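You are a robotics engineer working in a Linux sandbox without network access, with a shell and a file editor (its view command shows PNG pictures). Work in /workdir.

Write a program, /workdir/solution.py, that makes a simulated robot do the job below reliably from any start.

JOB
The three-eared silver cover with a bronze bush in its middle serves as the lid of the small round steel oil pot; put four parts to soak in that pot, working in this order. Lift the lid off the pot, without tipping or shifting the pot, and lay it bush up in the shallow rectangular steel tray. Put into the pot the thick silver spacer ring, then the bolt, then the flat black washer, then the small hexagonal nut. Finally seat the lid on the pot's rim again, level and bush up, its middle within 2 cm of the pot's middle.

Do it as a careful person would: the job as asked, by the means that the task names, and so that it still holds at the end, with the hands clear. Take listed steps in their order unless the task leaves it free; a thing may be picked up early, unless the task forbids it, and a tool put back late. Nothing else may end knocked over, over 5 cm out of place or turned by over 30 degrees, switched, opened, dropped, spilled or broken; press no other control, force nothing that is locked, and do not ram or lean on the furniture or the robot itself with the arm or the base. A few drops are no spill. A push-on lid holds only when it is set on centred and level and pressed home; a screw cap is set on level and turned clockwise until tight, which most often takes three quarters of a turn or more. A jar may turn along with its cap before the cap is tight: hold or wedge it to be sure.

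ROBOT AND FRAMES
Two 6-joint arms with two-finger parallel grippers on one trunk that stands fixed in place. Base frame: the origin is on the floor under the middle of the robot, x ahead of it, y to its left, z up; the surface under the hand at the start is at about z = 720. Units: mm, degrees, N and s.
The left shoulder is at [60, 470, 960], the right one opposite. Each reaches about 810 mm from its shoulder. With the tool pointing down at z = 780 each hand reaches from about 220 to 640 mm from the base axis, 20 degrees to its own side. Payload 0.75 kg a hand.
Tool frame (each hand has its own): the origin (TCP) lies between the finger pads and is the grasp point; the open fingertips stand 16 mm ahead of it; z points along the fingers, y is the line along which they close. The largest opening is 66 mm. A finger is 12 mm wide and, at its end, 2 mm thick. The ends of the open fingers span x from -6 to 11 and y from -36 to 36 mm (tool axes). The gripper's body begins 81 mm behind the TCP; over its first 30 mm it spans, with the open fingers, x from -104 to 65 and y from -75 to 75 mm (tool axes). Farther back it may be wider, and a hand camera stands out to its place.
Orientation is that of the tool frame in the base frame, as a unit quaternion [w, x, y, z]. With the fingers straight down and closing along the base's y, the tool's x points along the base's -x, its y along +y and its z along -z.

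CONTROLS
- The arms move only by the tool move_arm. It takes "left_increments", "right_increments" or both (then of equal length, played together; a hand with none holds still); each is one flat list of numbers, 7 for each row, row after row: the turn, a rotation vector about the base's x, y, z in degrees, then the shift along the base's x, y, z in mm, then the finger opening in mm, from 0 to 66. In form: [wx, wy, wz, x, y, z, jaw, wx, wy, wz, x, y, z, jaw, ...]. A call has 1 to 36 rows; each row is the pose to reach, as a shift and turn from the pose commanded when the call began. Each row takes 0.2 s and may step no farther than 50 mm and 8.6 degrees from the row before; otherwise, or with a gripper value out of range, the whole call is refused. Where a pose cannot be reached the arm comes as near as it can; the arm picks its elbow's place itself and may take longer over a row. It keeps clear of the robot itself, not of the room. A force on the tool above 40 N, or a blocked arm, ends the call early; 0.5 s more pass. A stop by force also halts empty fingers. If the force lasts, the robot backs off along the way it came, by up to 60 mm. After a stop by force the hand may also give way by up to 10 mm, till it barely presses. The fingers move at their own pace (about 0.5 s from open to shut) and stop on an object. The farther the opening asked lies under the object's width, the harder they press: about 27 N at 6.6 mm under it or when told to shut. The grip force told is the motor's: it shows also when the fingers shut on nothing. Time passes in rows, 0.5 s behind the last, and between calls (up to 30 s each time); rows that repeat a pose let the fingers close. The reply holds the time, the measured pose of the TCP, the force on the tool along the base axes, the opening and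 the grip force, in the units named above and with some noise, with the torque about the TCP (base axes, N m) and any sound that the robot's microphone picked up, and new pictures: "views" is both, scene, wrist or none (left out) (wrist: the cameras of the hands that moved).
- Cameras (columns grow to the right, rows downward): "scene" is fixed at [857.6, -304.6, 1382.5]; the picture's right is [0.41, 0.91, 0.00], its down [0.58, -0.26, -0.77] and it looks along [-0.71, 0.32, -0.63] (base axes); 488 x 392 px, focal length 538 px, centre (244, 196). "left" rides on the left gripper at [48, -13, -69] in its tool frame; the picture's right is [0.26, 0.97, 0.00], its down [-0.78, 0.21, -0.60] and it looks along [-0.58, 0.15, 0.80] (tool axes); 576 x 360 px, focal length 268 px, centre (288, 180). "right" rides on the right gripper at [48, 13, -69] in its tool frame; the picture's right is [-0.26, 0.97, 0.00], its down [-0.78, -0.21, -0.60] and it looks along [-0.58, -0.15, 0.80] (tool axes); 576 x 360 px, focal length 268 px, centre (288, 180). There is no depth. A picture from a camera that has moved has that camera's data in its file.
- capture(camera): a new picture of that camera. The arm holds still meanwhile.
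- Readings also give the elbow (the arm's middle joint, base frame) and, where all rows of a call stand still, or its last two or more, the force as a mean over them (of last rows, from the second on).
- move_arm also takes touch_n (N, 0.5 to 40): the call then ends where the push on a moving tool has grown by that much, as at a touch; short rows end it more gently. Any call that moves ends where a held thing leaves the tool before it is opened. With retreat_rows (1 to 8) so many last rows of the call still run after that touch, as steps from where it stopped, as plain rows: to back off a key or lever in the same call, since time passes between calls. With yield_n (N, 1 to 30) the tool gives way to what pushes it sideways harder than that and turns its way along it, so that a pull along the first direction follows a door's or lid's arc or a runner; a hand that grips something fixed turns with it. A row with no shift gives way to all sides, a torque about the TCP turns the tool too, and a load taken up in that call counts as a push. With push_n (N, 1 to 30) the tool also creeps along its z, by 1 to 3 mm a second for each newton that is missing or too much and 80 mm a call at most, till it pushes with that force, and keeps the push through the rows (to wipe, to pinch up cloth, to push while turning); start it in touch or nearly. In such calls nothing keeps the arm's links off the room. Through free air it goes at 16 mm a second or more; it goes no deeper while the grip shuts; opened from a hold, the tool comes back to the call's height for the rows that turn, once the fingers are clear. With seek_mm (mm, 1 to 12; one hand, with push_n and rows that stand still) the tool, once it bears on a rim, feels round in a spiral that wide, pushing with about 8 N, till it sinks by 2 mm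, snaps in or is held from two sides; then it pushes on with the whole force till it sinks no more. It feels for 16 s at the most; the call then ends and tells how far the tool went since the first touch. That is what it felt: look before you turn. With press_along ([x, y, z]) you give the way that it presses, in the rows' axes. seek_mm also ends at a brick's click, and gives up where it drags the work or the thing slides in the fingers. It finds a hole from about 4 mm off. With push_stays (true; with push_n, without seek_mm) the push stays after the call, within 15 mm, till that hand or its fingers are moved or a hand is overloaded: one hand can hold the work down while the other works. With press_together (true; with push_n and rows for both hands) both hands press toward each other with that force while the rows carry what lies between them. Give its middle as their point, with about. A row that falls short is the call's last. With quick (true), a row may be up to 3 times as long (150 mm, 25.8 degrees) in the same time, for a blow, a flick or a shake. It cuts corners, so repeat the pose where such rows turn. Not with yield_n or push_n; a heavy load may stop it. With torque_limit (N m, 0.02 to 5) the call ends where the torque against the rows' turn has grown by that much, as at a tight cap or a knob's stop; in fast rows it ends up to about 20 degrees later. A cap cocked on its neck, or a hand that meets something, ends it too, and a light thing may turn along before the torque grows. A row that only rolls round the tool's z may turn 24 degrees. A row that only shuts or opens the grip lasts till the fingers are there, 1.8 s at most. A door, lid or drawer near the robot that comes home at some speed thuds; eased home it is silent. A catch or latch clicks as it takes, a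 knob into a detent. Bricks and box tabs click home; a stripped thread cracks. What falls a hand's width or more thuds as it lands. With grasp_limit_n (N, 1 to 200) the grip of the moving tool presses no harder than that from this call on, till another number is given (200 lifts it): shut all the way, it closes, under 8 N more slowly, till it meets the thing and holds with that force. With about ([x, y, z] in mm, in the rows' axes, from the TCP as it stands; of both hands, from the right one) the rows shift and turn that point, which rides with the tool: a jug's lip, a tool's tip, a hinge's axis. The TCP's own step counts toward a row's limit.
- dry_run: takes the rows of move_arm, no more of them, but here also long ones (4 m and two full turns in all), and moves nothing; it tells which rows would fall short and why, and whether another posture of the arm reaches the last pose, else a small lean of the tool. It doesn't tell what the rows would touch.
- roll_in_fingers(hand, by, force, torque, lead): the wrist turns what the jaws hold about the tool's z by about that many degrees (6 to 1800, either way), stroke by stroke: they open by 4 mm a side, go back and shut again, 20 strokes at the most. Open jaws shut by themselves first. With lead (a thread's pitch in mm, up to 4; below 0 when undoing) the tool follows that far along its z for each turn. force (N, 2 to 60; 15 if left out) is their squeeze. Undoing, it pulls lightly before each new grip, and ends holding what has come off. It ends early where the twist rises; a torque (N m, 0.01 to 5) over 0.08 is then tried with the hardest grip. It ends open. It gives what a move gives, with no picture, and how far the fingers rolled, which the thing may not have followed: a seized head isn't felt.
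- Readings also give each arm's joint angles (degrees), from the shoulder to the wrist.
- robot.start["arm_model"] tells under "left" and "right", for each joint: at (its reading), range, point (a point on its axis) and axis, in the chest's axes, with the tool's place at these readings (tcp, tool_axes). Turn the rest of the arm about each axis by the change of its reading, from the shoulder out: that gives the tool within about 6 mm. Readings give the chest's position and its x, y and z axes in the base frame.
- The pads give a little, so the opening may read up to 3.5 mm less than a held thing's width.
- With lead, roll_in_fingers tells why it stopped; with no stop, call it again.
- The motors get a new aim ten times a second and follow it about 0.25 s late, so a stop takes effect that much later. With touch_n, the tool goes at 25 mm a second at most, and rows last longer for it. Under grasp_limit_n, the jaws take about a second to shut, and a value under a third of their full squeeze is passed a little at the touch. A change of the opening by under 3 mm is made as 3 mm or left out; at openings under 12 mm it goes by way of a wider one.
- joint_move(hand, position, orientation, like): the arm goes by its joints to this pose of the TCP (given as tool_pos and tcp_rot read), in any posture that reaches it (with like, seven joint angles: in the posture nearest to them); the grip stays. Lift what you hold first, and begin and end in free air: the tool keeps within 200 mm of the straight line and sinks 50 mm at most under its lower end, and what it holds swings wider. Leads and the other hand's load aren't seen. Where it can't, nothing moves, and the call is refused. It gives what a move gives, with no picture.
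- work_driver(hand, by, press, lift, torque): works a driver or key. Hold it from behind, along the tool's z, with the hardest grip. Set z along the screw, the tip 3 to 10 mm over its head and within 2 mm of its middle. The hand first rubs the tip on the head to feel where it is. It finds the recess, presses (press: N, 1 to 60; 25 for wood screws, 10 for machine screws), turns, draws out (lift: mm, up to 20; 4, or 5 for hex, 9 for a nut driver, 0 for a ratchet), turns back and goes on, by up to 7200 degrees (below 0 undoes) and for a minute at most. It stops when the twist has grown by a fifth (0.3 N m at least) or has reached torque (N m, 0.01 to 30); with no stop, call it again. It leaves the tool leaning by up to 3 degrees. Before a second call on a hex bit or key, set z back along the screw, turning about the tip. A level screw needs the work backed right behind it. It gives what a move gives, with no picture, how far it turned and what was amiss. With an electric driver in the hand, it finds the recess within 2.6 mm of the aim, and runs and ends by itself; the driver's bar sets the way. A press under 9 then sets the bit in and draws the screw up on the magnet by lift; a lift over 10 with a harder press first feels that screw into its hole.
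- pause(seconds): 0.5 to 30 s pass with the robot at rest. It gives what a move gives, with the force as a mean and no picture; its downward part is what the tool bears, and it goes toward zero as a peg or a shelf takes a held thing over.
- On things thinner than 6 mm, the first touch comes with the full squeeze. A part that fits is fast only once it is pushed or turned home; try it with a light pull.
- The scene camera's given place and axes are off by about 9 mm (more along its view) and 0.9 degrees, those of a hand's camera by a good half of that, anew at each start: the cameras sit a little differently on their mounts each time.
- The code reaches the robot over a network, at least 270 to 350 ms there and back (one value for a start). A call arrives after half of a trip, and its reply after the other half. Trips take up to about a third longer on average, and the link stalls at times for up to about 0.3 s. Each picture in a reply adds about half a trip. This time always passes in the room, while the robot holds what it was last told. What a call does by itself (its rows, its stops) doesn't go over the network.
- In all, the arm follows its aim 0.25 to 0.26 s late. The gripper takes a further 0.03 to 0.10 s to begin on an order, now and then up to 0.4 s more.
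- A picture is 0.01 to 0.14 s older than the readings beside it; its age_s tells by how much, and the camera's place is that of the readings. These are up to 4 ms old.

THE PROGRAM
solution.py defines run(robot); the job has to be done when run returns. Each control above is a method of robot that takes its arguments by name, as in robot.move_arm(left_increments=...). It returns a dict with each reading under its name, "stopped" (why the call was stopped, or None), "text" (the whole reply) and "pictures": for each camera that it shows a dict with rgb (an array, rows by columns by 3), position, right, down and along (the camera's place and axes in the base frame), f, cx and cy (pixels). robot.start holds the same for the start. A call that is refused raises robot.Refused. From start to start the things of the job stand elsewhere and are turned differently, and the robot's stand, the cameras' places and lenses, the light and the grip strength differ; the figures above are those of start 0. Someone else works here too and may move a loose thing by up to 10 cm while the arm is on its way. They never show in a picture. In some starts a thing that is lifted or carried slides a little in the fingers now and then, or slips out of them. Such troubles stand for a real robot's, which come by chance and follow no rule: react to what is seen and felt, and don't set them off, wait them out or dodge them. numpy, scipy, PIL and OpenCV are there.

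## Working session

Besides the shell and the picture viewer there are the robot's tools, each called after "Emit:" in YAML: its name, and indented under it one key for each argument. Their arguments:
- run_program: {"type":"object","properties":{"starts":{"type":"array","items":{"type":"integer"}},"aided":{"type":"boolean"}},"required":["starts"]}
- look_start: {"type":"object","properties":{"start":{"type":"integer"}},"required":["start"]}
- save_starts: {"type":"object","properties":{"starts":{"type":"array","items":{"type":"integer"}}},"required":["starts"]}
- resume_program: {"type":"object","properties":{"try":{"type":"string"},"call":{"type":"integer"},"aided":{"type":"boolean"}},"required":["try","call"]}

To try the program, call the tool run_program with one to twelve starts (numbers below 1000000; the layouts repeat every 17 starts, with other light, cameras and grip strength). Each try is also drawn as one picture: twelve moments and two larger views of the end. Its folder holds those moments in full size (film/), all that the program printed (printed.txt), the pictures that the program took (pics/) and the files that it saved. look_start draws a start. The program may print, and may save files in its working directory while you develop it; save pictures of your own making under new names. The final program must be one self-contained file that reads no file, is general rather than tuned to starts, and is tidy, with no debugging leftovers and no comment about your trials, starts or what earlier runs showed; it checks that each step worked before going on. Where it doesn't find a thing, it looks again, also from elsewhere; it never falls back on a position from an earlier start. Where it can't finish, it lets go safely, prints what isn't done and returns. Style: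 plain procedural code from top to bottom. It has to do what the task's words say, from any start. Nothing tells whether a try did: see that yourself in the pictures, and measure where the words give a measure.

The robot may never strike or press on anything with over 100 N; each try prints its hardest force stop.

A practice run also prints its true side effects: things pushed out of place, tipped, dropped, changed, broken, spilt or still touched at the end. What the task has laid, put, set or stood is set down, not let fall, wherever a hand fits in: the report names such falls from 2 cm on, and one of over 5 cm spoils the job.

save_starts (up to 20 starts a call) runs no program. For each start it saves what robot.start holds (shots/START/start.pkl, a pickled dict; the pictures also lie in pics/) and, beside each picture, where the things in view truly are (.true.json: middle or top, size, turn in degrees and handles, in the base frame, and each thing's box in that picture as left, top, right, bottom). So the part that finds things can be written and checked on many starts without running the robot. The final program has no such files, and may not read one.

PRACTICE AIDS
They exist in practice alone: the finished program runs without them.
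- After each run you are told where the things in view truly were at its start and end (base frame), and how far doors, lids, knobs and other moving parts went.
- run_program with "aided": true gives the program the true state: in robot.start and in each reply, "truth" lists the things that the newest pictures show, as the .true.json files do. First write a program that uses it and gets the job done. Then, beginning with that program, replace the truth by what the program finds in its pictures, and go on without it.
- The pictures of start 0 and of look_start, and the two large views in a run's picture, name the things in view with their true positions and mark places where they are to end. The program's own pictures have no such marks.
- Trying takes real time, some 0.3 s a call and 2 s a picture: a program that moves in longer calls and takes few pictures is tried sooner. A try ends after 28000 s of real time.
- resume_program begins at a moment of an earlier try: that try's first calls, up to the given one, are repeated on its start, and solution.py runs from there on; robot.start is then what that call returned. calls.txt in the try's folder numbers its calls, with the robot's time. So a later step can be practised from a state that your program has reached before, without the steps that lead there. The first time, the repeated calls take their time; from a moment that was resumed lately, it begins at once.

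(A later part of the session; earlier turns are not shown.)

View /workdir/m_scene0.png

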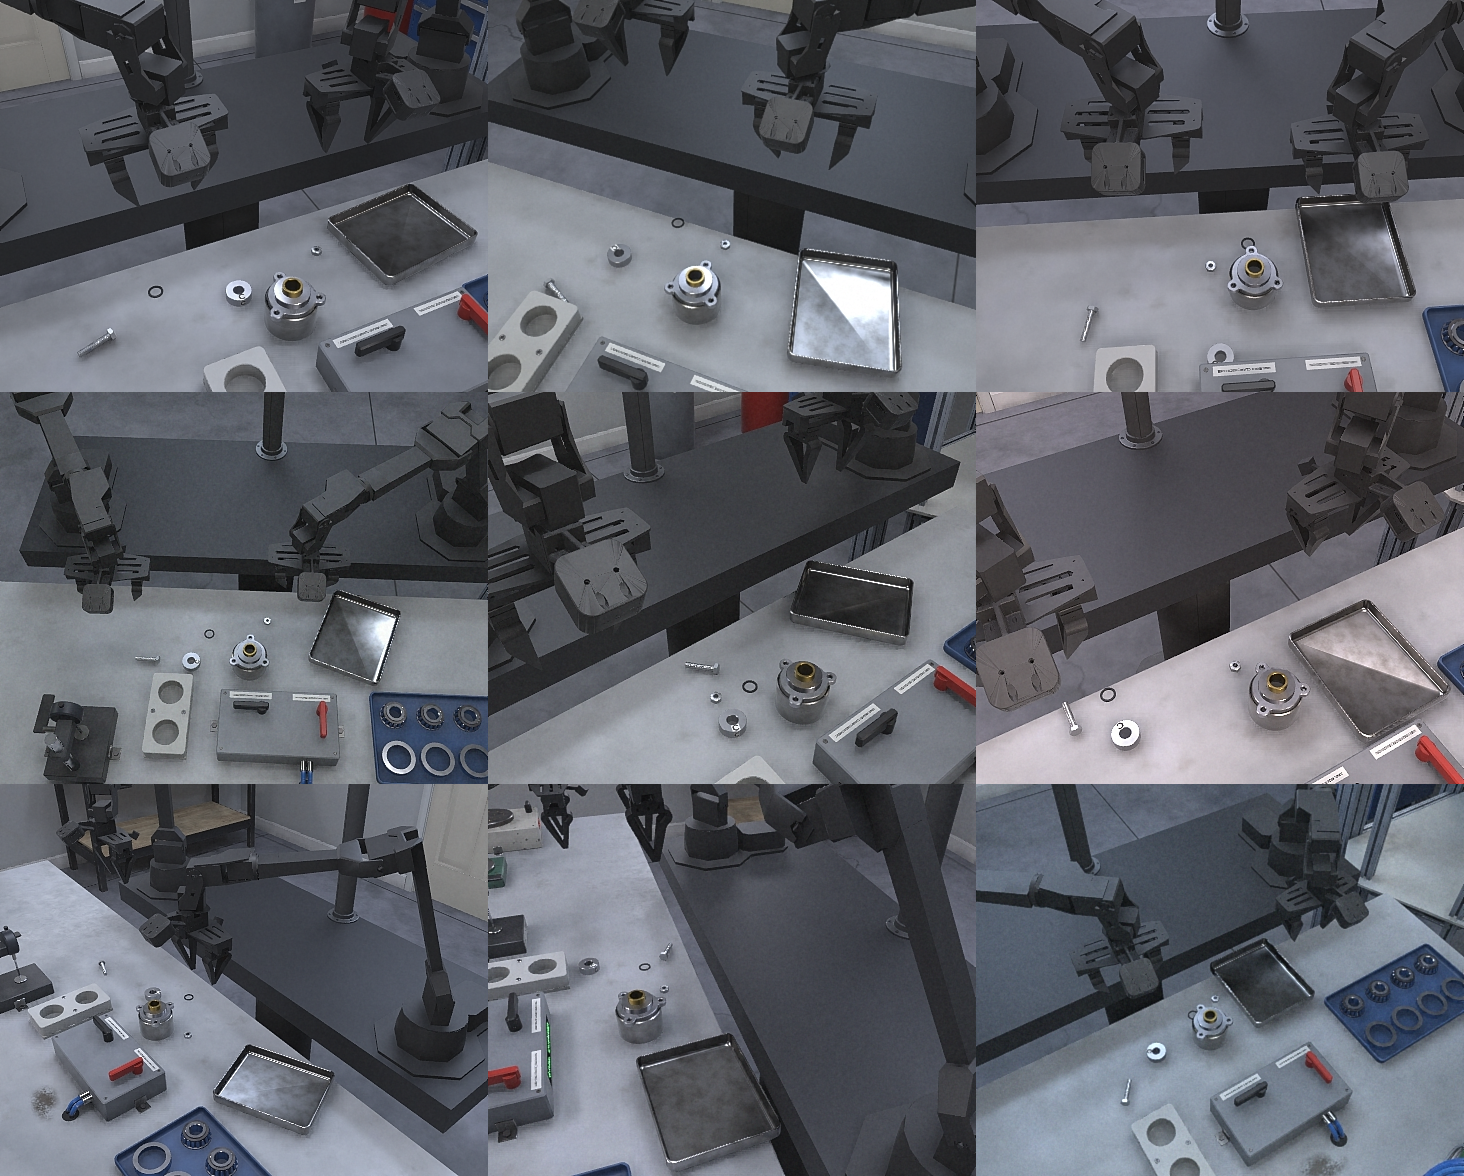

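View /workdir/m_scene1.png

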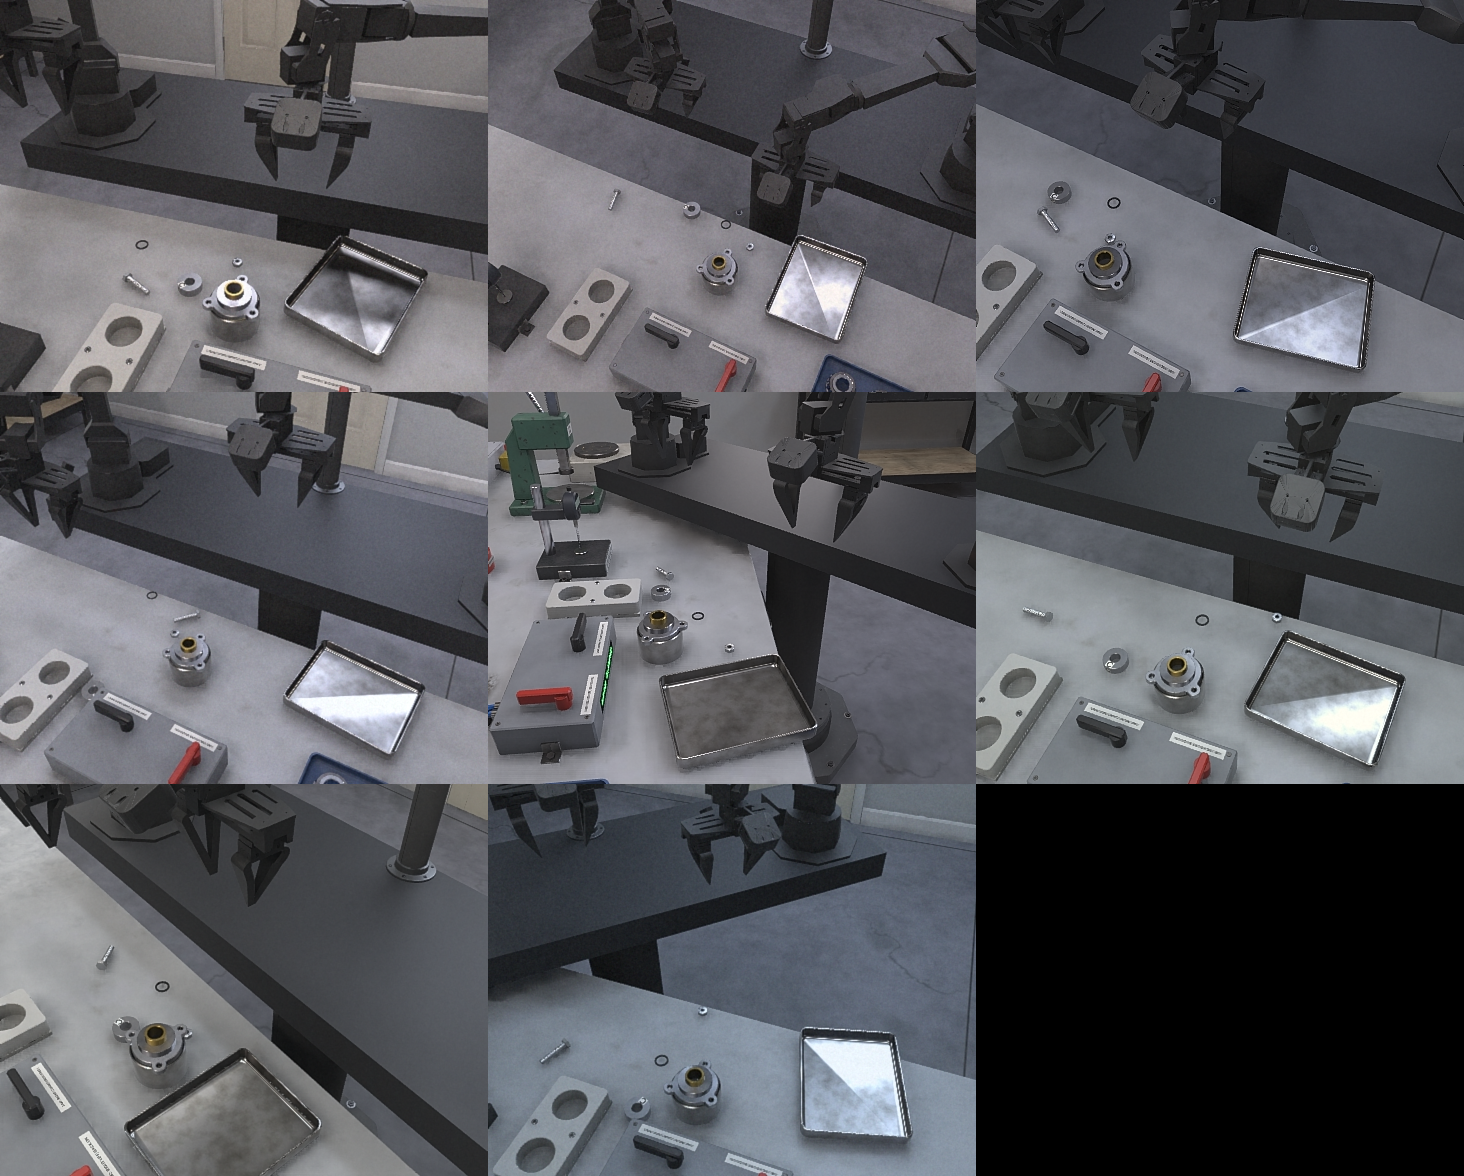

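```bash
cd /workdir; python3 -c "
from PIL import Image
for c in ['left','right']:
    w,h=576,360
    im=Image.new('RGB',(w*3,h*3))
    for i,s in enumerate([1,2,4,7,10,11,12,13,16]):
        im.paste(Image.open(f'shots/{s}/pics/000_{c}.png'),(i%3*w,i//3*h))
    im.save(f'm_{c}.png')
import json
im=Image.new('RGB',(400*4,400*2))
for i,s in enumerate([0,4,7,9,13,15,6,5]):
    t=[t for t in json.load(open(f'shots/{s}/pics/000_scene.true.json'))['things'] if t['name']=='bearing end cover'][0]
    b=t['box'];cx=(b[0]+b[2])//2;cy=(b[1]+b[3])//2+8
    im.paste(Image.open(f'shots/{s}/pics/000_scene.png').crop((cx-45,cy-45,cx+45,cy+45)).resize((400,400),Image.BICUBIC),(i%4*400,i//4*400))
im.save('m_lid.png')
"
```

```text
(no output)
```

View /workdir/m_left.png

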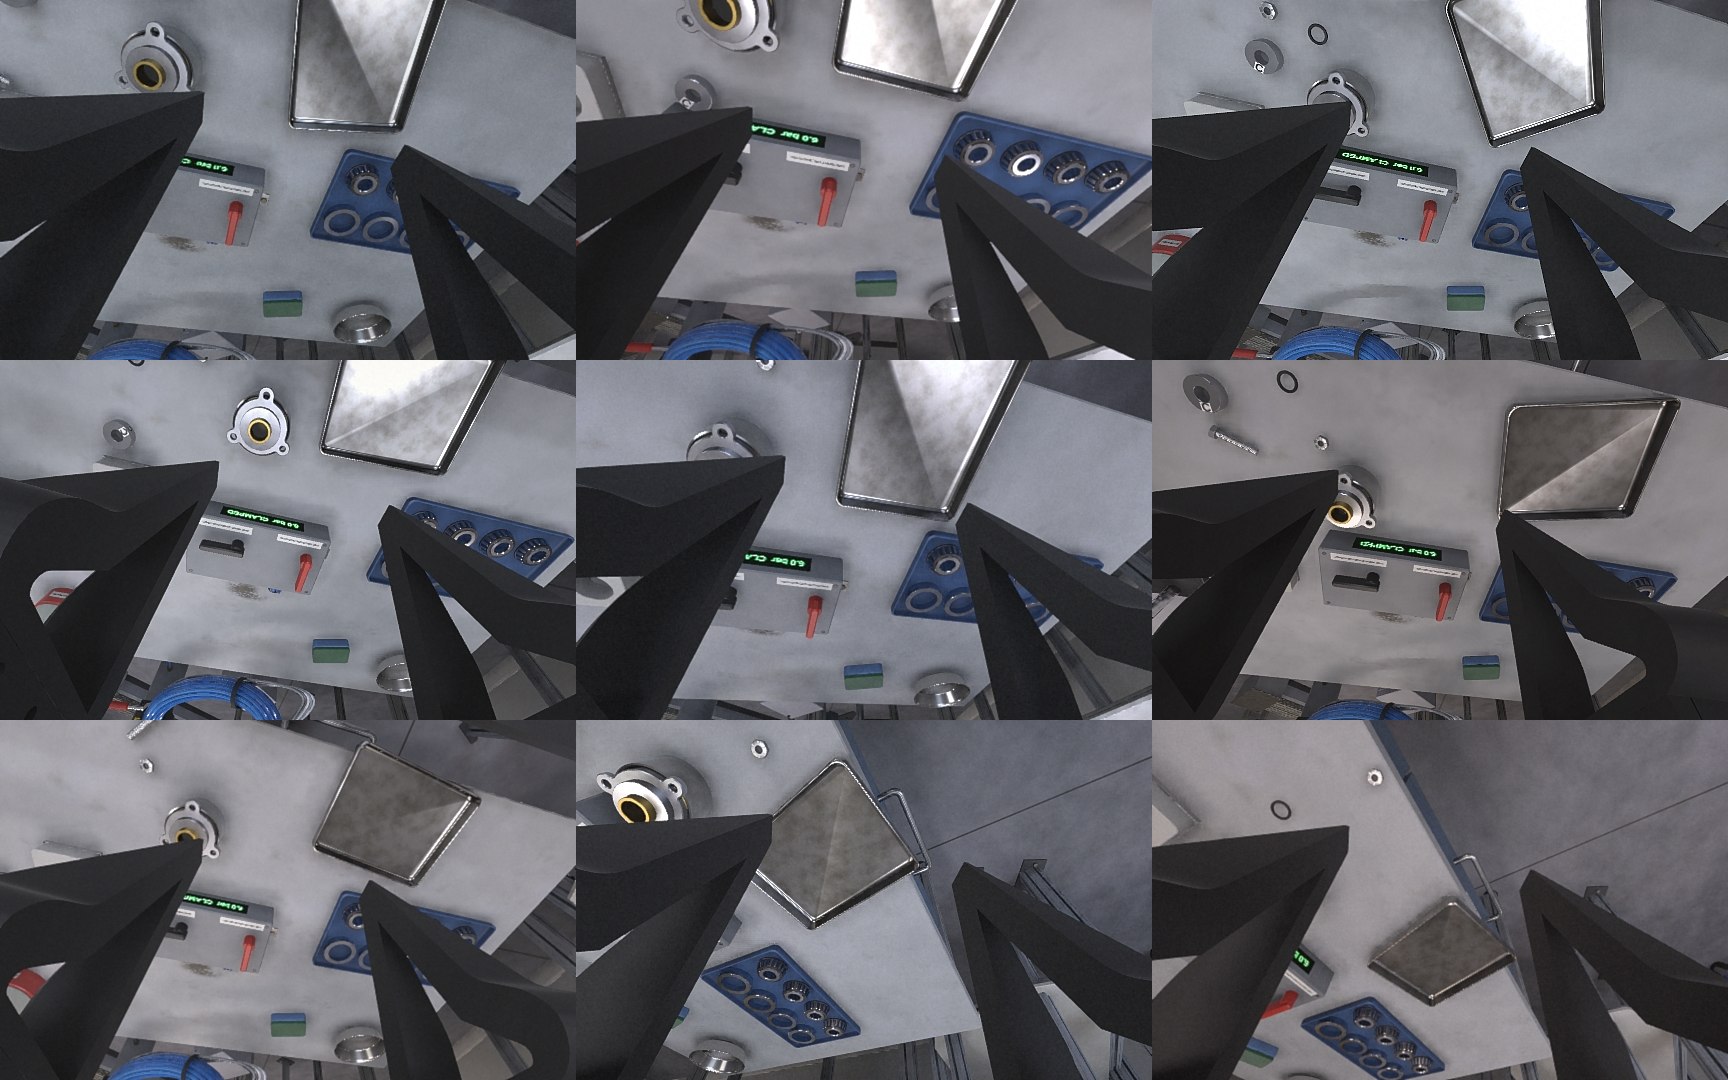

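View /workdir/m_right.png

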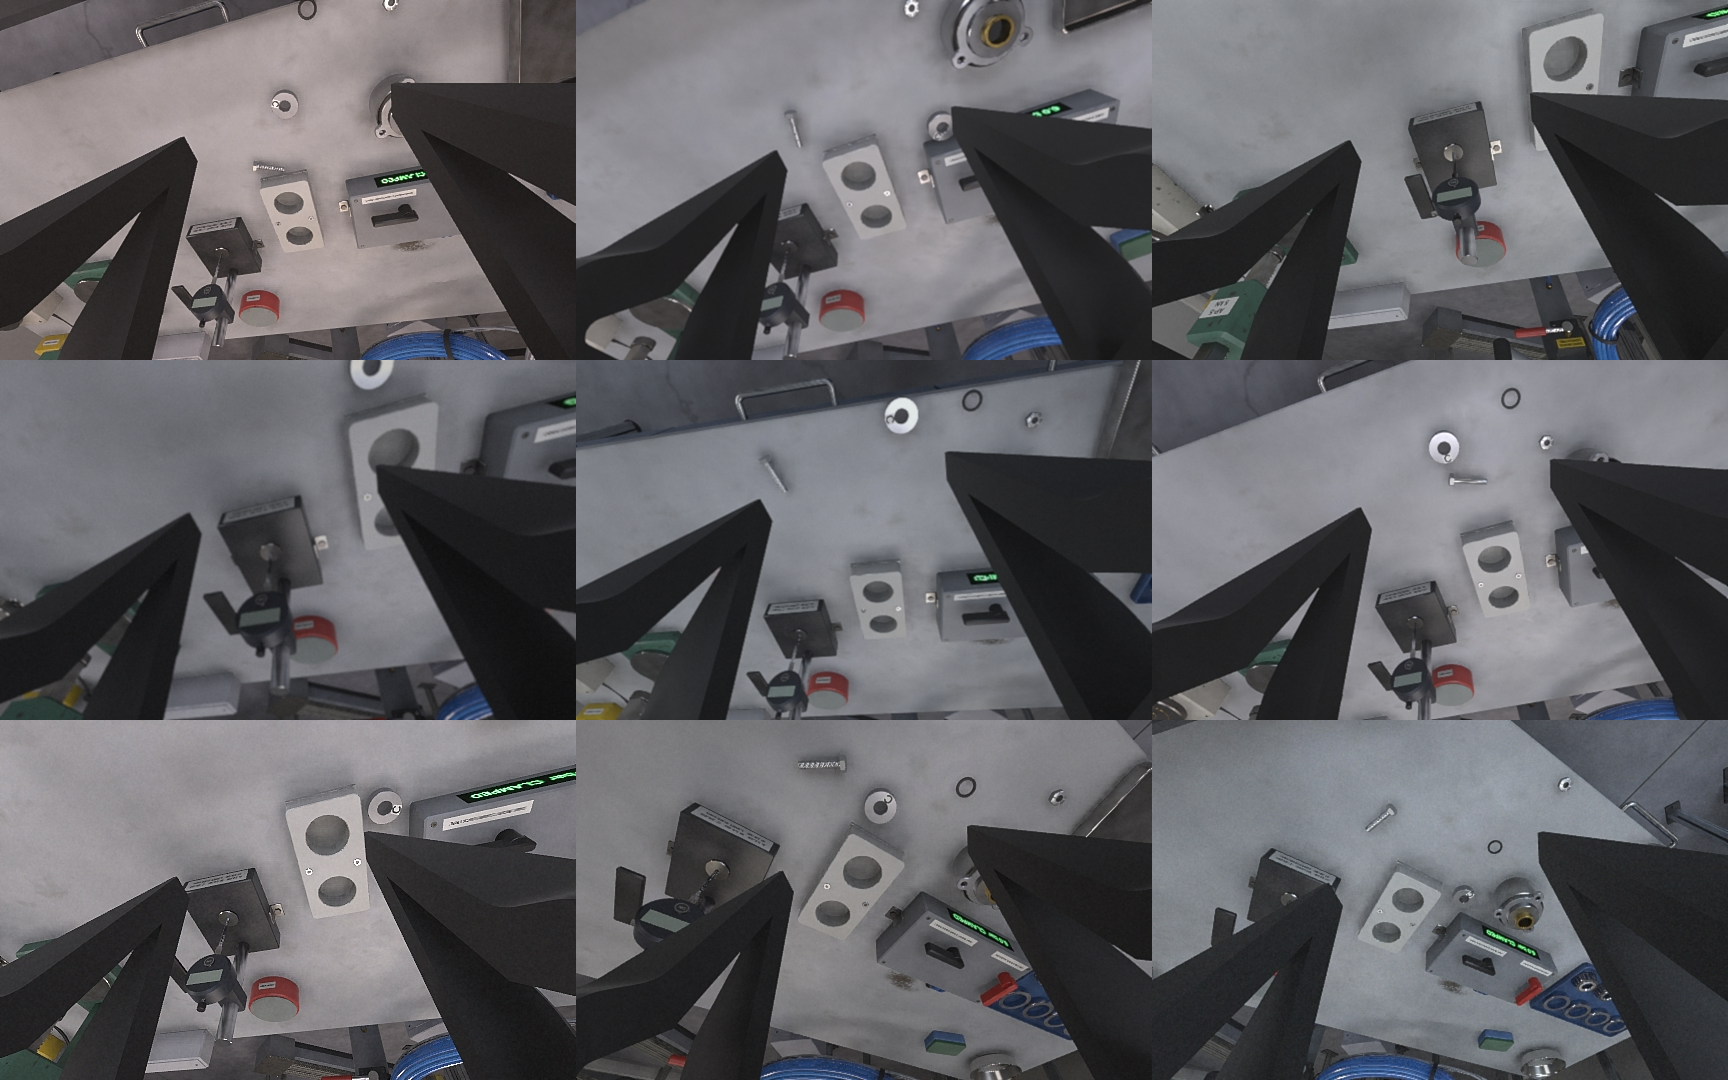

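View /workdir/m_lid.png

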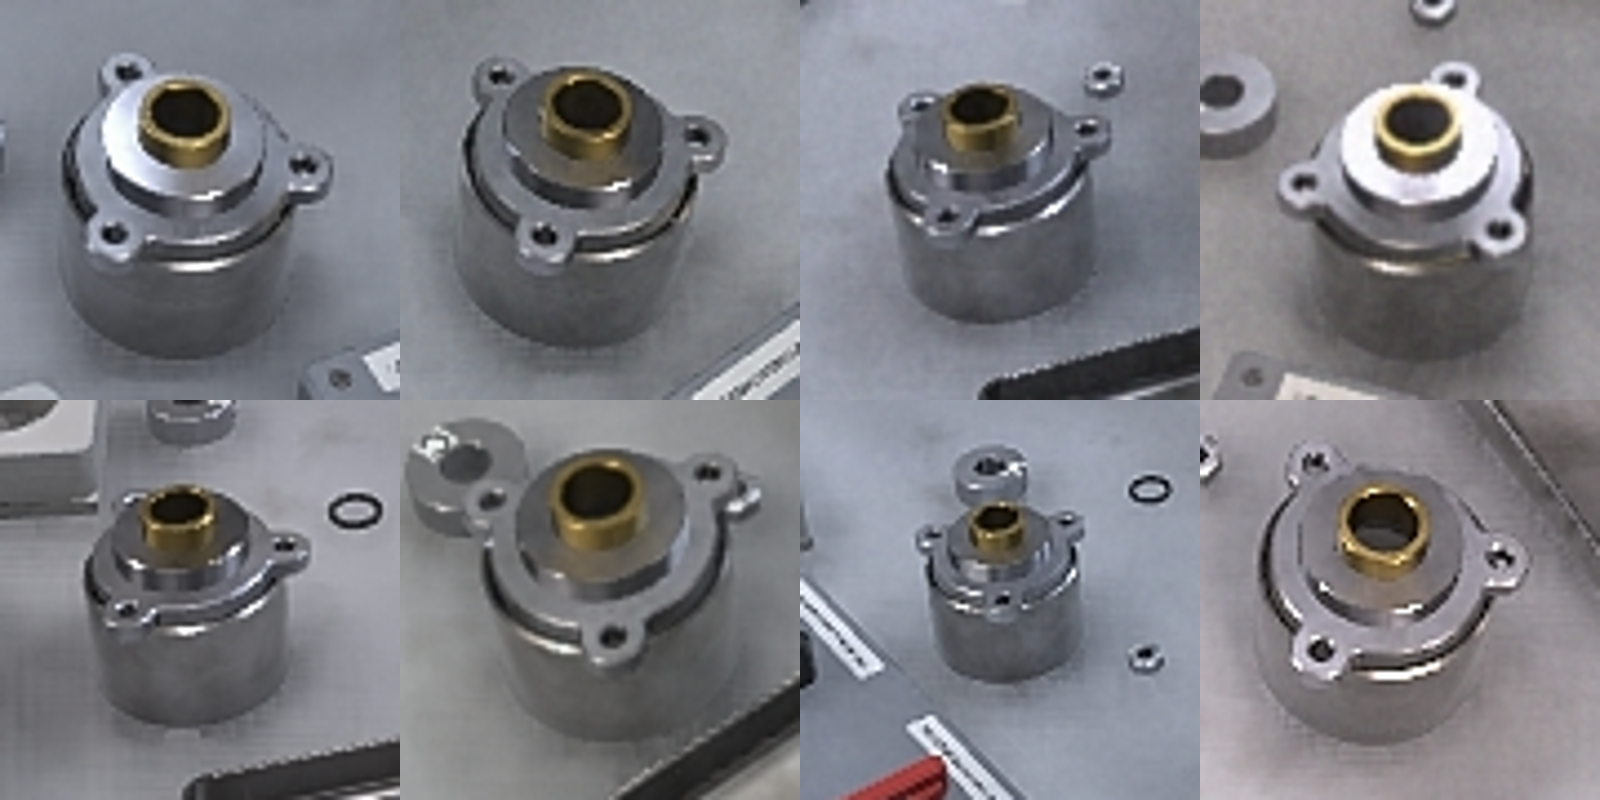

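```bash
mkdir -p /workdir/dev; cd /workdir; cat > dev/base0.py <<'E'
import numpy as np, pickle, time, os
from scipy.spatial.transform import Rotation as Rot
LOG=[]
SH={'left':np.array([60,470,960.]),'right':np.array([60,-470,960.])}
def pose(r,h):
    q=r[h+'_tcp_rot']
    return np.array(r[h+'_tool_pos'],float),Rot.from_quat([q[1],q[2],q[3],q[0]]).as_matrix()
def toolR(yaw,tilt=0,):
    # yaw: heading the camera looks to; tilt: fingers lean toward heading
    return (Rot.from_euler('z',yaw,degrees=True)*Rot.from_euler('y',180-tilt,degrees=True)).as_matrix()
class S: pass
def init(robot):
    S.robot=robot; S.r=robot.start; S.cmd={h:pose(robot.start,h) for h in SH}; S.jaw={h:66 for h in SH}
    LOG.append(('start',None,robot.start))
def call(name,tag=None,**k):
    r=getattr(S.robot,name)(**k)
    if name!='dry_run' and 'left_tool_pos' in r: S.r=r
    LOG.append((name,dict(k,tag=tag,cmd={h:S.cmd[h] for h in SH}),r))
    return r
def rows(dp,dr,jaw,step=40,astep=8,hold=1):
    n=int(max(1,np.ceil(np.linalg.norm(dp)/step),np.ceil(np.linalg.norm(dr)/astep)))
    out=[]
    for i in list(range(1,n+1))+[n]*hold:
        out+=[*(dr*i/n),*(dp*i/n),jaw]
    return [float(v) for v in out]
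def goto(h,p,R,jaw=None,views='none',tag=None,step=40,hold=1,**k):
    if jaw is not None: S.jaw[h]=jaw
    p0,R0=S.cmd[h]
    dp=np.array(p,float)-p0; dr=Rot.from_matrix(R@R0.T).as_rotvec(degrees=True)
    S.cmd[h]=(np.array(p,float),R)
    r=call('move_arm',tag,**{h+'_increments':rows(dp,dr,S.jaw[h],step,hold=hold),'views':views},**k)
    pm,Rm=pose(r,h)
    print(h,tag,'t',r['time_s'],'goal',np.round(p,1),'err',np.round(pm-p,1),np.round(Rot.from_matrix(Rm@R.T).as_rotvec(degrees=True),1),'F',r[h+'_force'],'w',r[h+'_gripper_width'],r['stopped'])
    return r
def save(n='log.pkl'):
    pickle.dump(LOG,open(n,'wb'))
E
cat > dev/e1.py <<'E'
def run(robot):
    init(robot)
    print(os.getcwd())
    rng=np.random.default_rng(0)
    try:
        for h,sg in (('right',-1),('left',1)):
            o='left' if h=='right' else 'right'
            goto(o,[330,-sg*400,1020],toolR(0))
            P=[(330,330,1000,0,0),(330,200,1000,0,0),(330,60,1000,0,0),(330,60,920,-30,0),(330,200,920,30,0),(300,250,900,-50,0),(400,150,900,-70,0),(400,200,950,0,-25),(400,50,950,0,-25),(450,200,950,-100,0),(300,100,860,-20,0),(280,200,830,-50,0),(330,300,830,-70,0),(330,130,850,-50,0),(380,0,900,-55,20),(400,-40,900,-55,30),(350,0,880,-20,0),(300,250,950,-50,15),(450,100,900,-140,0),(450,250,920,-170,0),(330,200,1000,0,0)]
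            for x,y,z,yaw,t in P:
                r=goto(h,[x,sg*y,z],toolR(sg*yaw,t),views='wrist',tag='sv')
            print(r['text'])
            for j in (45,30,15,0,66):
                goto(h,*S.cmd[h],jaw=j,views='both',tag='jaw',hold=3)
    finally:
        save()
E
cat dev/base0.py dev/e1.py > solution.py
```

```text
(no output)
```

Emit:
run_program:
  starts: [0]
  aided: true

```text
start 0: the program ran to its end; ended at 140 s after 54 calls; force stops 0; side effects: none; picture: runs/002_start0/film.png
truly, at the start (base frame, mm): bearing end cover middle [400.0, -40.0, 780.0], turned -90.0 degrees; steel drip tray top [313.0, 227.0, 723.0], turned 7.0 degrees; steel spacer middle [325.0, -94.0, 728.0], turned 87.0 degrees; assembly oil pot middle [400.0, -40.0, 745.0], turned -90.0 degrees; bolt middle [327.0, -323.0, 729.0], turned -76.0 degrees; black steel washer middle [262.0, -214.0, 721.0], turned 49.0 degrees; nut middle [289.0, 69.0, 724.0], turned -73.0 degrees; bronze bush middle [400.0, -40.0, 791.0], slid to 0.0 (shut 0.0, open 11.0); black clamp lever middle [530.0, 29.0, 794.0], turned to 0.0 degrees (shut 0.0, open 90.0); gauge power key middle [578.0, -330.0, 855.0], slid to -0.0 (shut 0.0, open 2.0); red air valve middle [546.0, 170.0, 794.0], turned to 90.0 degrees (shut 0.0, open 90.0); steel drip tray middle [313.0, 227.0, 732.0], turned 7.0 degrees; gauge lifting lever middle [595.0, -374.0, 858.0], turned to -0.0 degrees (shut 0.0, open 60.0); gauge plunger middle [590.0, -330.0, 801.0], slid to -0.0 (shut 0.0, open 37.0); taper roller bearing middle [510.0, 280.0, 735.0], turned 0.0 degrees; bearing outer ring middle [605.0, 278.0, 732.0], turned -90.0 degrees
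truly, at the end (base frame, mm): bearing end cover middle [400.0, -40.0, 780.0], turned -90.0 degrees; steel drip tray top [313.0, 227.0, 723.0], turned 7.0 degrees; steel spacer middle [325.0, -94.0, 728.0], turned 87.0 degrees; assembly oil pot middle [400.0, -40.0, 745.0], turned -90.0 degrees; bolt middle [327.0, -323.0, 729.0], turned -76.0 degrees; black steel washer middle [262.0, -214.0, 721.0], turned 49.0 degrees; nut middle [289.0, 69.0, 724.0], turned -73.0 degrees; steel drip tray middle [313.0, 227.0, 732.0], turned 7.0 degrees; red air valve middle [546.0, 170.0, 794.0], turned to 90.0 degrees (shut 0.0, open 90.0); gauge power key middle [578.0, -330.0, 855.0], slid to -0.0 (shut 0.0, open 2.0); gauge lifting lever middle [595.0, -374.0, 858.0], turned to -0.0 degrees (shut 0.0, open 60.0); taper roller bearing middle [510.0, 280.0, 735.0], turned 0.0 degrees; bronze bush middle [400.0, -40.0, 791.0], slid to 0.0 (shut 0.0, open 11.0); black clamp lever middle [530.0, 29.0, 794.0], turned to 0.0 degrees (shut 0.0, open 90.0); taper roller bearing middle [510.0, 360.0, 735.0], turned -30.0 degrees; gauge plunger middle [590.0, -330.0, 801.0], slid to -0.0 (shut 0.0, open 37.0)
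truly, parts that move: bronze bush slides from 0 (shut) to 11 (open) mm: 0 at the start, 0 to 0 on the way, 0 at the end; black clamp lever turns from 0 (shut) to 90 (open) degrees: 0 at the start, 0 to 0 on the way, 0 at the end; gauge power key slides from 0 (shut) to 2 (open) mm: -0 at the start, -0 to -0 on the way, -0 at the end; red air valve turns from 0 (shut) to 90 (open) degrees: 90 at the start, 90 to 90 on the way, 90 at the end; gauge lifting lever turns from 0 (shut) to 60 (open) degrees: -0 at the start, -0 to -0 on the way, -0 at the end; gauge plunger slides from 0 (shut) to 37 (open) mm: -0 at the start, -0 to -0 on the way, -0 at the end
 1.2] w 65.9 None
left sv t 100.8 goal [300 100 860] err [-0.3 23.7  3.5] [-0.4  0.3 -0.1] F [5.7, -6.8, 2.8] w 65.9 None
left sv t 102.9 goal [280 200 830] err [-2.5 23.  -1.4] [0.1 1.6 0.1] F [7.7, -8.8, -6.7] w 65.9 None
left sv t 104.8 goal [330 300 830] err [-2.3 21.5  1. ] [-0.4  2.2  0. ] F [7.9, -5.3, -7.3] w 65.9 None
left sv t 107.0 goal [330 130 850] err [-2.6 26.2  7.8] [-0.8  1.  -0.2] F [-10.6, 12.6, -0.5] w 65.9 None
left sv t 109.1 goal [380   0 900] err [-2.5 26.3  1.7] [-0.1  1.2 -0. ] F [-9.9, 15.8, 0.1] w 65.9 None
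left sv t 110.8 goal [400 -40 900] err [-1.9 25.6  1.8] [ 0.1  1.3 -0.6] F [-10.5, 16.0, 0.2] w 65.9 None
left sv t 113.2 goal [350   0 880] err [-1.1 24.   3.9] [-0.7  0.  -0.5] F [-13.4, 20.6, -1.8] w 65.9 None
left sv t 116.0 goal [300 250 950] err [ 0.9 22.5  3.4] [-0.3  1.3 -0.3] F [10.3, -8.8, -0.6] w 65.9 None
left sv t 119.7 goal [450 100 900] err [-2.5 24.1  3.7] [0.6 2.  0.6] F [-18.2, 17.0, -2.9] w 65.9 None
left sv t 121.7 goal [450 250 920] err [-1.8 20.  -8.8] [2.3 3.2 0.2] F [17.7, -10.4, -1.5] w 65.9 None
left sv t 127.4 goal [ 330  200 1000] err [ 2.3 19.9 -2.3] [-0.1  0.7 -0.1] F [11.8, -9.0, 0.0] w 65.9 None
time_s: 127.4
left_tool_pos: [332.3, 219.9, 997.7]
left_tcp_rot: [-0.006, 0.001, 1.0, -0.001]
left_force: [11.8, -9.0, 0.0]
left_ft_torque: [-0.31, -0.26, 0.0]
left_gripper_width: 65.9
left_gripper_force: 0.1
left_joint angles: [42.3, 3.4, 0.0, 97.9, 0.6, 79.2, 42.0]
left_elbow: [117.0, 417.9, 1256.0]
right_tool_pos: [328.7, -419.0, 1021.7]
right_tcp_rot: [-0.001, 0.002, 1.0, 0.004]
right_force: [2.4, 0.1, -0.6]
right_ft_torque: [0.02, -0.03, -0.01]
right_gripper_width: 65.9
right_gripper_force: 0.0
right_joint angles: [10.4, -15.6, 0.0, 113.9, 0.6, 81.7, 10.4]
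right_elbow: [37.0, -473.9, 1265.1]
left joints allow a turn about the tool's z of: [210.0, -130.0]
chest position: [-0.0, 0.1, 960.0]
chest axes: [[1.0, 0.0, 0.0], [0.0, 1.0, 0.0], [0.0, 0.0, 1.0]]
left jaw t 129.5 goal [ 330.  200. 1000.] err [ 1.5 20.5 -1.9] [-0.1  0.6 -0.2] F [10.5, -10.7, 1.8] w 44.9 None
left jaw t 132.2 goal [ 330.  200. 1000.] err [ 0.8 20.9 -1.5] [ 0.   0.7 -0.2] F [5.0, -5.6, -2.0] w 30.0 None
left jaw t 134.4 goal [ 330.  200. 1000.] err [ 0.4 20.7 -1.4] [ 0.   0.6 -0.2] F [9.1, -7.0, 0.2] w 15.0 None
left jaw t 136.6 goal [ 330.  200. 1000.] err [ 0.4 20.9 -1.3] [ 0.1  0.6 -0.2] F [9.0, -7.9, 1.3] w 0.0 None
left jaw t 139.0 goal [ 330.  200. 1000.] err [ 0.  21.  -1.3] [ 0.1  0.5 -0.3] F [8.2, -5.7, 0.9] w 65.7 None
```

```bash
cd /workdir; ls runs/002_start0 runs/002_start0/pics | head -30; cut -c1-170 runs/002_start0/printed.txt | grep -v '^[a-z_ ]*:' | head -40; head -5 runs/002_start0/calls.txt
```

```text
runs/002_start0:
calls.txt
film
film.png
log.pkl
pics
printed.txt
solution.py

runs/002_start0/pics:
000_left.json
000_left.png
000_right.json
000_right.png
000_scene.json
000_scene.png
002_right.json
002_right.png
003_right.json
003_right.png
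005_right.json
005_right.png
006_right.json
006_right.png
007_right.json
007_right.png
009_right.json
009_right.png
010_right.json
010_right.png
/workdir/runs/002_start0
left None t 2.7 goal [ 330  400 1020] err [ 1.7 -2.9  4. ] [-0.5  0.2 -0.1] F [13.0, -4.7, 2.0] w 65.9 None
right sv t 4.6 goal [ 330 -330 1000] err [ 0.3  0.5 -0.6] [-0.2  0.8  0.1] F [13.2, 8.1, 3.4] w 65.9 None
right sv t 6.6 goal [ 330 -200 1000] err [-1.6 -2.3  1.9] [ 0.3 -0.2  0.1] F [-10.2, -12.9, -6.4] w 65.9 None
right sv t 8.7 goal [ 330  -60 1000] err [-0.4 -2.  -0.1] [-0.  -0.2  0.2] F [-12.3, -19.7, -7.3] w 65.9 None
right sv t 10.8 goal [330 -60 920] err [-0.4 -0.3  5.9] [ 0.8 -0.5 -0.3] F [3.0, 3.7, 6.7] w 65.9 None
right sv t 13.7 goal [ 330 -200  920] err [-1.6  0.9 -6.1] [-1.4  0.2  0.3] F [11.6, 12.3, -1.1] w 65.9 None
right sv t 17.1 goal [ 300 -250  900] err [-0.9  0.5 -1.9] [ 0.   1.3 -0.2] F [8.2, 9.4, -2.2] w 65.9 None
right sv t 19.2 goal [ 400 -150  900] err [-1.7 -4.7  0. ] [ 0.3  1.2 -0.6] F [-14.2, -13.5, -1.4] w 65.9 None
right sv t 22.5 goal [ 400 -200  950] err [-1.  -0.9  0.4] [-0.  -0.4 -0.1] F [-17.6, -10.5, -4.4] w 65.9 None
right sv t 24.6 goal [400 -50 950] err [  1.6 -23.   -0.8] [-0.1 -0.5 -0.6] F [-7.5, -6.7, 1.3] w 65.9 None
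right sv t 28.4 goal [ 450 -200  950] err [ -1.3 -20.2 -12.7] [-0.9  3.  -0. ] F [19.3, 12.8, 0.8] w 65.9 None
right sv t 31.9 goal [ 300 -100  860] err [  1.  -20.9   2.4] [ 0.5 -0.3  0.1] F [4.4, 5.6, 4.4] w 65.9 None
right sv t 34.0 goal [ 280 -200  830] err [ -2.8 -22.9  -3.2] [-0.4  1.2 -0.2] F [9.1, 11.6, -4.9] w 65.9 None
right sv t 36.0 goal [ 330 -300  830] err [ -4.  -21.2  -2.2] [ 0.2  1.7 -0.1] F [9.3, 6.5, -7.4] w 65.9 None
right sv t 38.2 goal [ 330 -130  850] err [ -2.4 -25.7   2.5] [0.8 0.4 0.1] F [-9.6, -12.6, -0.8] w 65.9 None
right sv t 40.3 goal [380   0 900] err [ -4.9 -26.3  -1.6] [0.  0.7 0.1] F [-9.7, -16.1, -0.7] w 65.9 None
right sv t 41.9 goal [400  40 900] err [ -3.6 -26.8  -2.8] [-0.3  0.9  0.2] F [-10.4, -15.5, 1.5] w 65.9 None
right sv t 44.4 goal [350   0 880] err [ -1.6 -24.4   0.8] [-0.1 -0.4  0.1] F [-12.9, -21.2, -2.4] w 65.9 None
right sv t 47.0 goal [ 300 -250  950] err [ -1.  -20.6  -1.3] [-0.   1.3  0.2] F [11.1, 10.8, 0.3] w 65.9 None
right sv t 50.7 goal [ 450 -100  900] err [ -3.1 -22.4  -1. ] [-0.7  2.  -0.5] F [-18.8, -16.9, -2.5] w 65.9 None
right sv t 52.8 goal [ 450 -250  920] err [ -5.1 -19.5 -10.9] [-1.6  3.1 -0.1] F [18.1, 10.2, -1.3] w 65.9 None
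right sv t 58.4 goal [ 330 -200 1000] err [  2.  -18.8  -6. ] [-0.6  0.2 -0. ] F [12.5, 11.5, 1.2] w 65.9 None
right joints allow a turn about the tool's z of: [130.0, -210.0]
right jaw t 60.6 goal [ 330. -200. 1000.] err [  0.5 -19.2  -5.5] [-0.5  0.5 -0. ] F [11.9, 11.4, 1.8] w 44.9 None
right jaw t 62.9 goal [ 330. -200. 1000.] err [  0.4 -19.5  -5.4] [-0.7  0.3 -0.1] F [8.7, 5.7, -1.8] w 30.0 None
right jaw t 65.1 goal [ 330. -200. 1000.] err [  0.  -19.3  -5.3] [-0.5  0.5 -0.1] F [8.3, 8.7, 0.6] w 15.0 None
right jaw t 67.3 goal [ 330. -200. 1000.] err [ -0.4 -19.8  -5. ] [-0.6  0.6 -0.1] F [1.4, 2.8, -3.8] w 0.0 None
right jaw t 69.8 goal [ 330. -200. 1000.] err [  0.  -19.8  -4.9] [-0.6  0.5 -0.1] F [12.2, 11.2, 3.1] w 65.9 None
right None t 72.4 goal [ 330 -400 1020] err [  1.5 -18.   -0.4] [ 0.3  0.2 -0.1] F [13.0, 3.8, 1.1] w 65.9 None
left sv t 73.9 goal [ 330  330 1000] err [-5.7 -0.3  7.5] [-0.7  0.2 -0. ] F [-11.3, 7.3, -4.2] w 65.9 None
left sv t 75.9 goal [ 330  200 1000] err [-2.2  1.1  6.2] [-0.7 -0.2 -0. ] F [-9.9, 11.4, -6.4] w 65.9 None
left sv t 78.0 goal [ 330   60 1000] err [1.1 1.8 4. ] [-0.5 -0.2 -0.1] F [-11.9, 19.6, -8.5] w 65.9 None
left sv t 80.1 goal [330  60 920] err [ 1.3 -0.7  8.7] [-0.8  0.1  0.1] F [1.6, -4.1, 6.8] w 65.9 None
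left sv t 82.9 goal [330 200 920] err [ 0.   0.9 -3.1] [ 1.   0.4 -0.7] F [11.6, -13.0, -0.8] w 65.9 None
left sv t 86.2 goal [300 250 900] err [-0.7  0.9  1.2] [ 0.1  1.6 -0.1] F [11.6, -11.3, -1.8] w 65.9 None
left sv t 88.3 goal [400 150 900] err [-0.7  2.7  5.2] [-0.6  1.3  0.5] F [-13.1, 13.0, -2.4] w 65.9 None
left sv t 91.6 goal [400 200 950] err [-1.9  1.3  4.4] [-0.5 -0.2  0.2] F [-17.3, 11.2, -4.4] w 65.9 None
left sv t 93.6 goal [400  50 950] err [-0.3 24.1 -0.9] [0.2 0.3 0.4] F [-8.1, 7.9, -1.0] w 65.9 None
left sv t 97.4 goal [450 200 950] err [-1.1 21.2 -9.5] [1.  3.6 0.3] F [17.5, -13.3, 1.2] w 65.9 None
1 2.7 s move_arm
2 4.6 s move_arm
3 6.6 s move_arm
4 8.7 s move_arm
5 10.8 s move_arm
```

View /workdir/runs/002_start0/film.png

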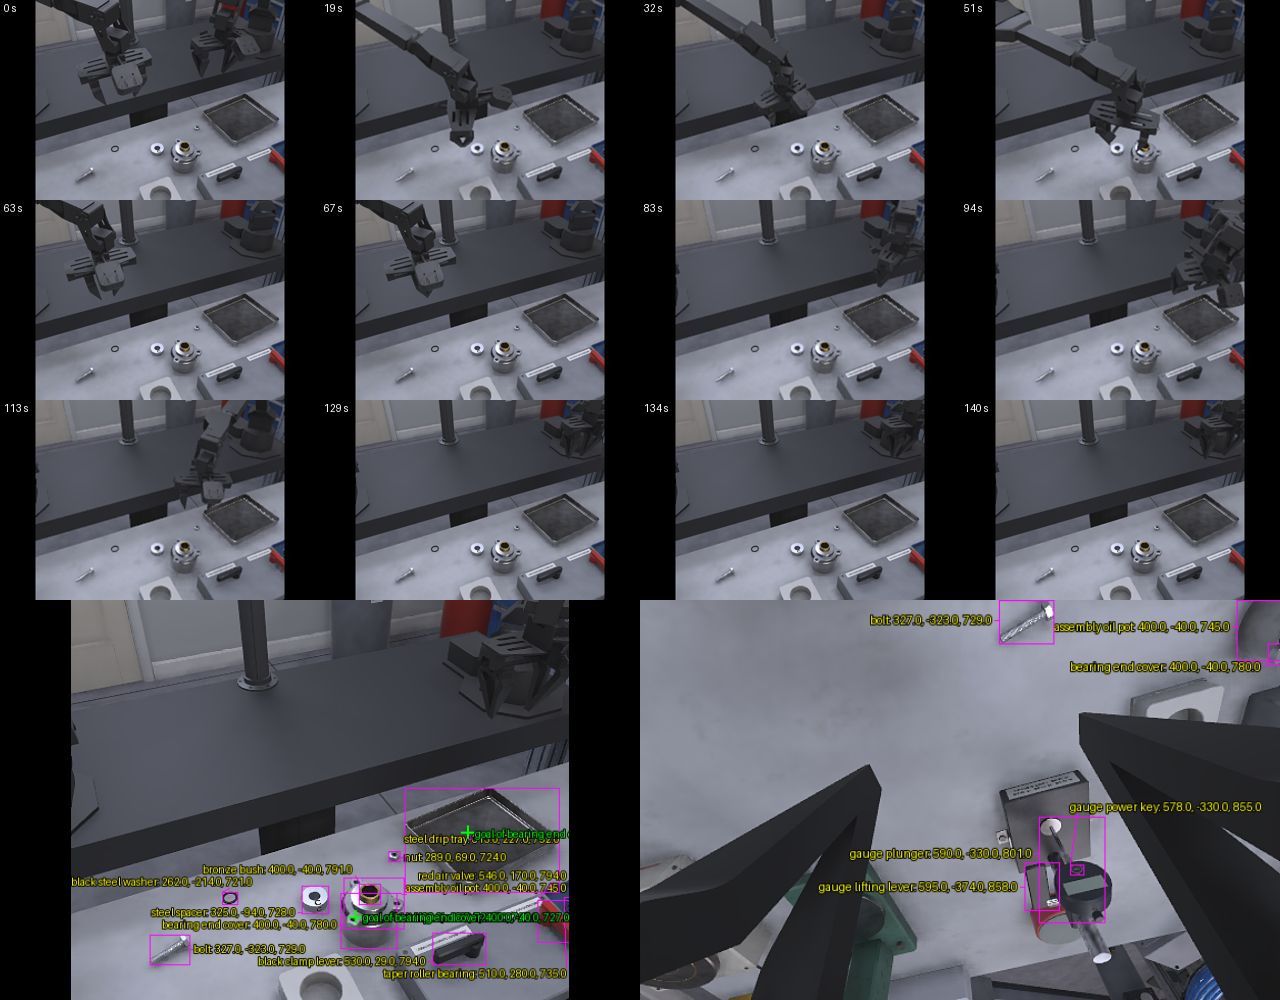

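```bash
cd /workdir; python3 -c "
import pickle,numpy as np
from PIL import Image
L=pickle.load(open('runs/002_start0/log.pkl','rb'))
print(L[10][2]['text'][:900]); print(L[10][2].keys())
ims=[r['pictures']['right']['rgb'] for n,k,r in L if k and k['tag']=='sv' and 'right' in r['pictures']]
idx=[1,3,4,5,6,7,10,11,12,13,14,16]
Image.fromarray(np.vstack([np.hstack([ims[i] for i in idx[j*3:j*3+3]]) for j in range(4)])).save('m.png')
print(L[12][2]['pictures']['right'].keys(), L[12][2]['truth'].__class__)
"
```

```text
time_s: 24.6
left_tool_pos: [329.2, 398.0, 1024.1]
left_tcp_rot: [-0.003, 0.0, 1.0, -0.004]
left_force: [4.6, -2.1, -0.2]
left_ft_torque: [0.0, -0.14, 0.05]
left_gripper_width: 65.9
left_gripper_force: 0.1
left_joint angles: [14.5, -14.5, 0.0, 112.4, 0.6, 82.4, 14.4]
left_elbow: [42.9, 473.8, 1265.0]
right_tool_pos: [401.6, -73.0, 949.2]
right_tcp_rot: [-0.212, 0.005, 0.977, 0.0]
right_force: [-7.5, -6.7, 1.3]
right_ft_torque: [0.08, -0.17, -0.01]
right_gripper_width: 65.9
right_gripper_force: 0.0
right_joint angles: [43.0, 60.3, 0.0, 15.4, 19.4, 121.1, 51.2]
right_elbow: [272.0, -272.0, 1057.0]
right hand out of reach, approached as far as the arm can: row 4 (row 4: joint 5 at its end (1 is at the shoulder); short by 21.0 mm and 0.0 degrees)
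right joints allow a turn about the tool's z of: [120.0, -220.0]
chest position: [-0.0, 0.1, 960.0]
chest axes: [[1.0, 0.0, 0.0], [0.0, 1.0, 0.0], 
dict_keys(['stopped', 'text', 'time_s', 'left_tool_pos', 'left_tcp_rot', 'left_force', 'left_ft_torque', 'left_gripper_width', 'left_gripper_force', 'left_joint angles', 'left_elbow', 'right_tool_pos', 'right_tcp_rot', 'right_force', 'right_ft_torque', 'right_gripper_width', 'right_gripper_force', 'right_joint angles', 'right_elbow', 'right hand out of reach, approached as far as the arm can', "right joints allow a turn about the tool's z of", 'chest position', 'chest axes', 'truth', 'pictures'])
dict_keys(['position', 'right', 'down', 'along', 'f', 'cx', 'cy', 'age_s', 'rgb']) <class 'list'>
```

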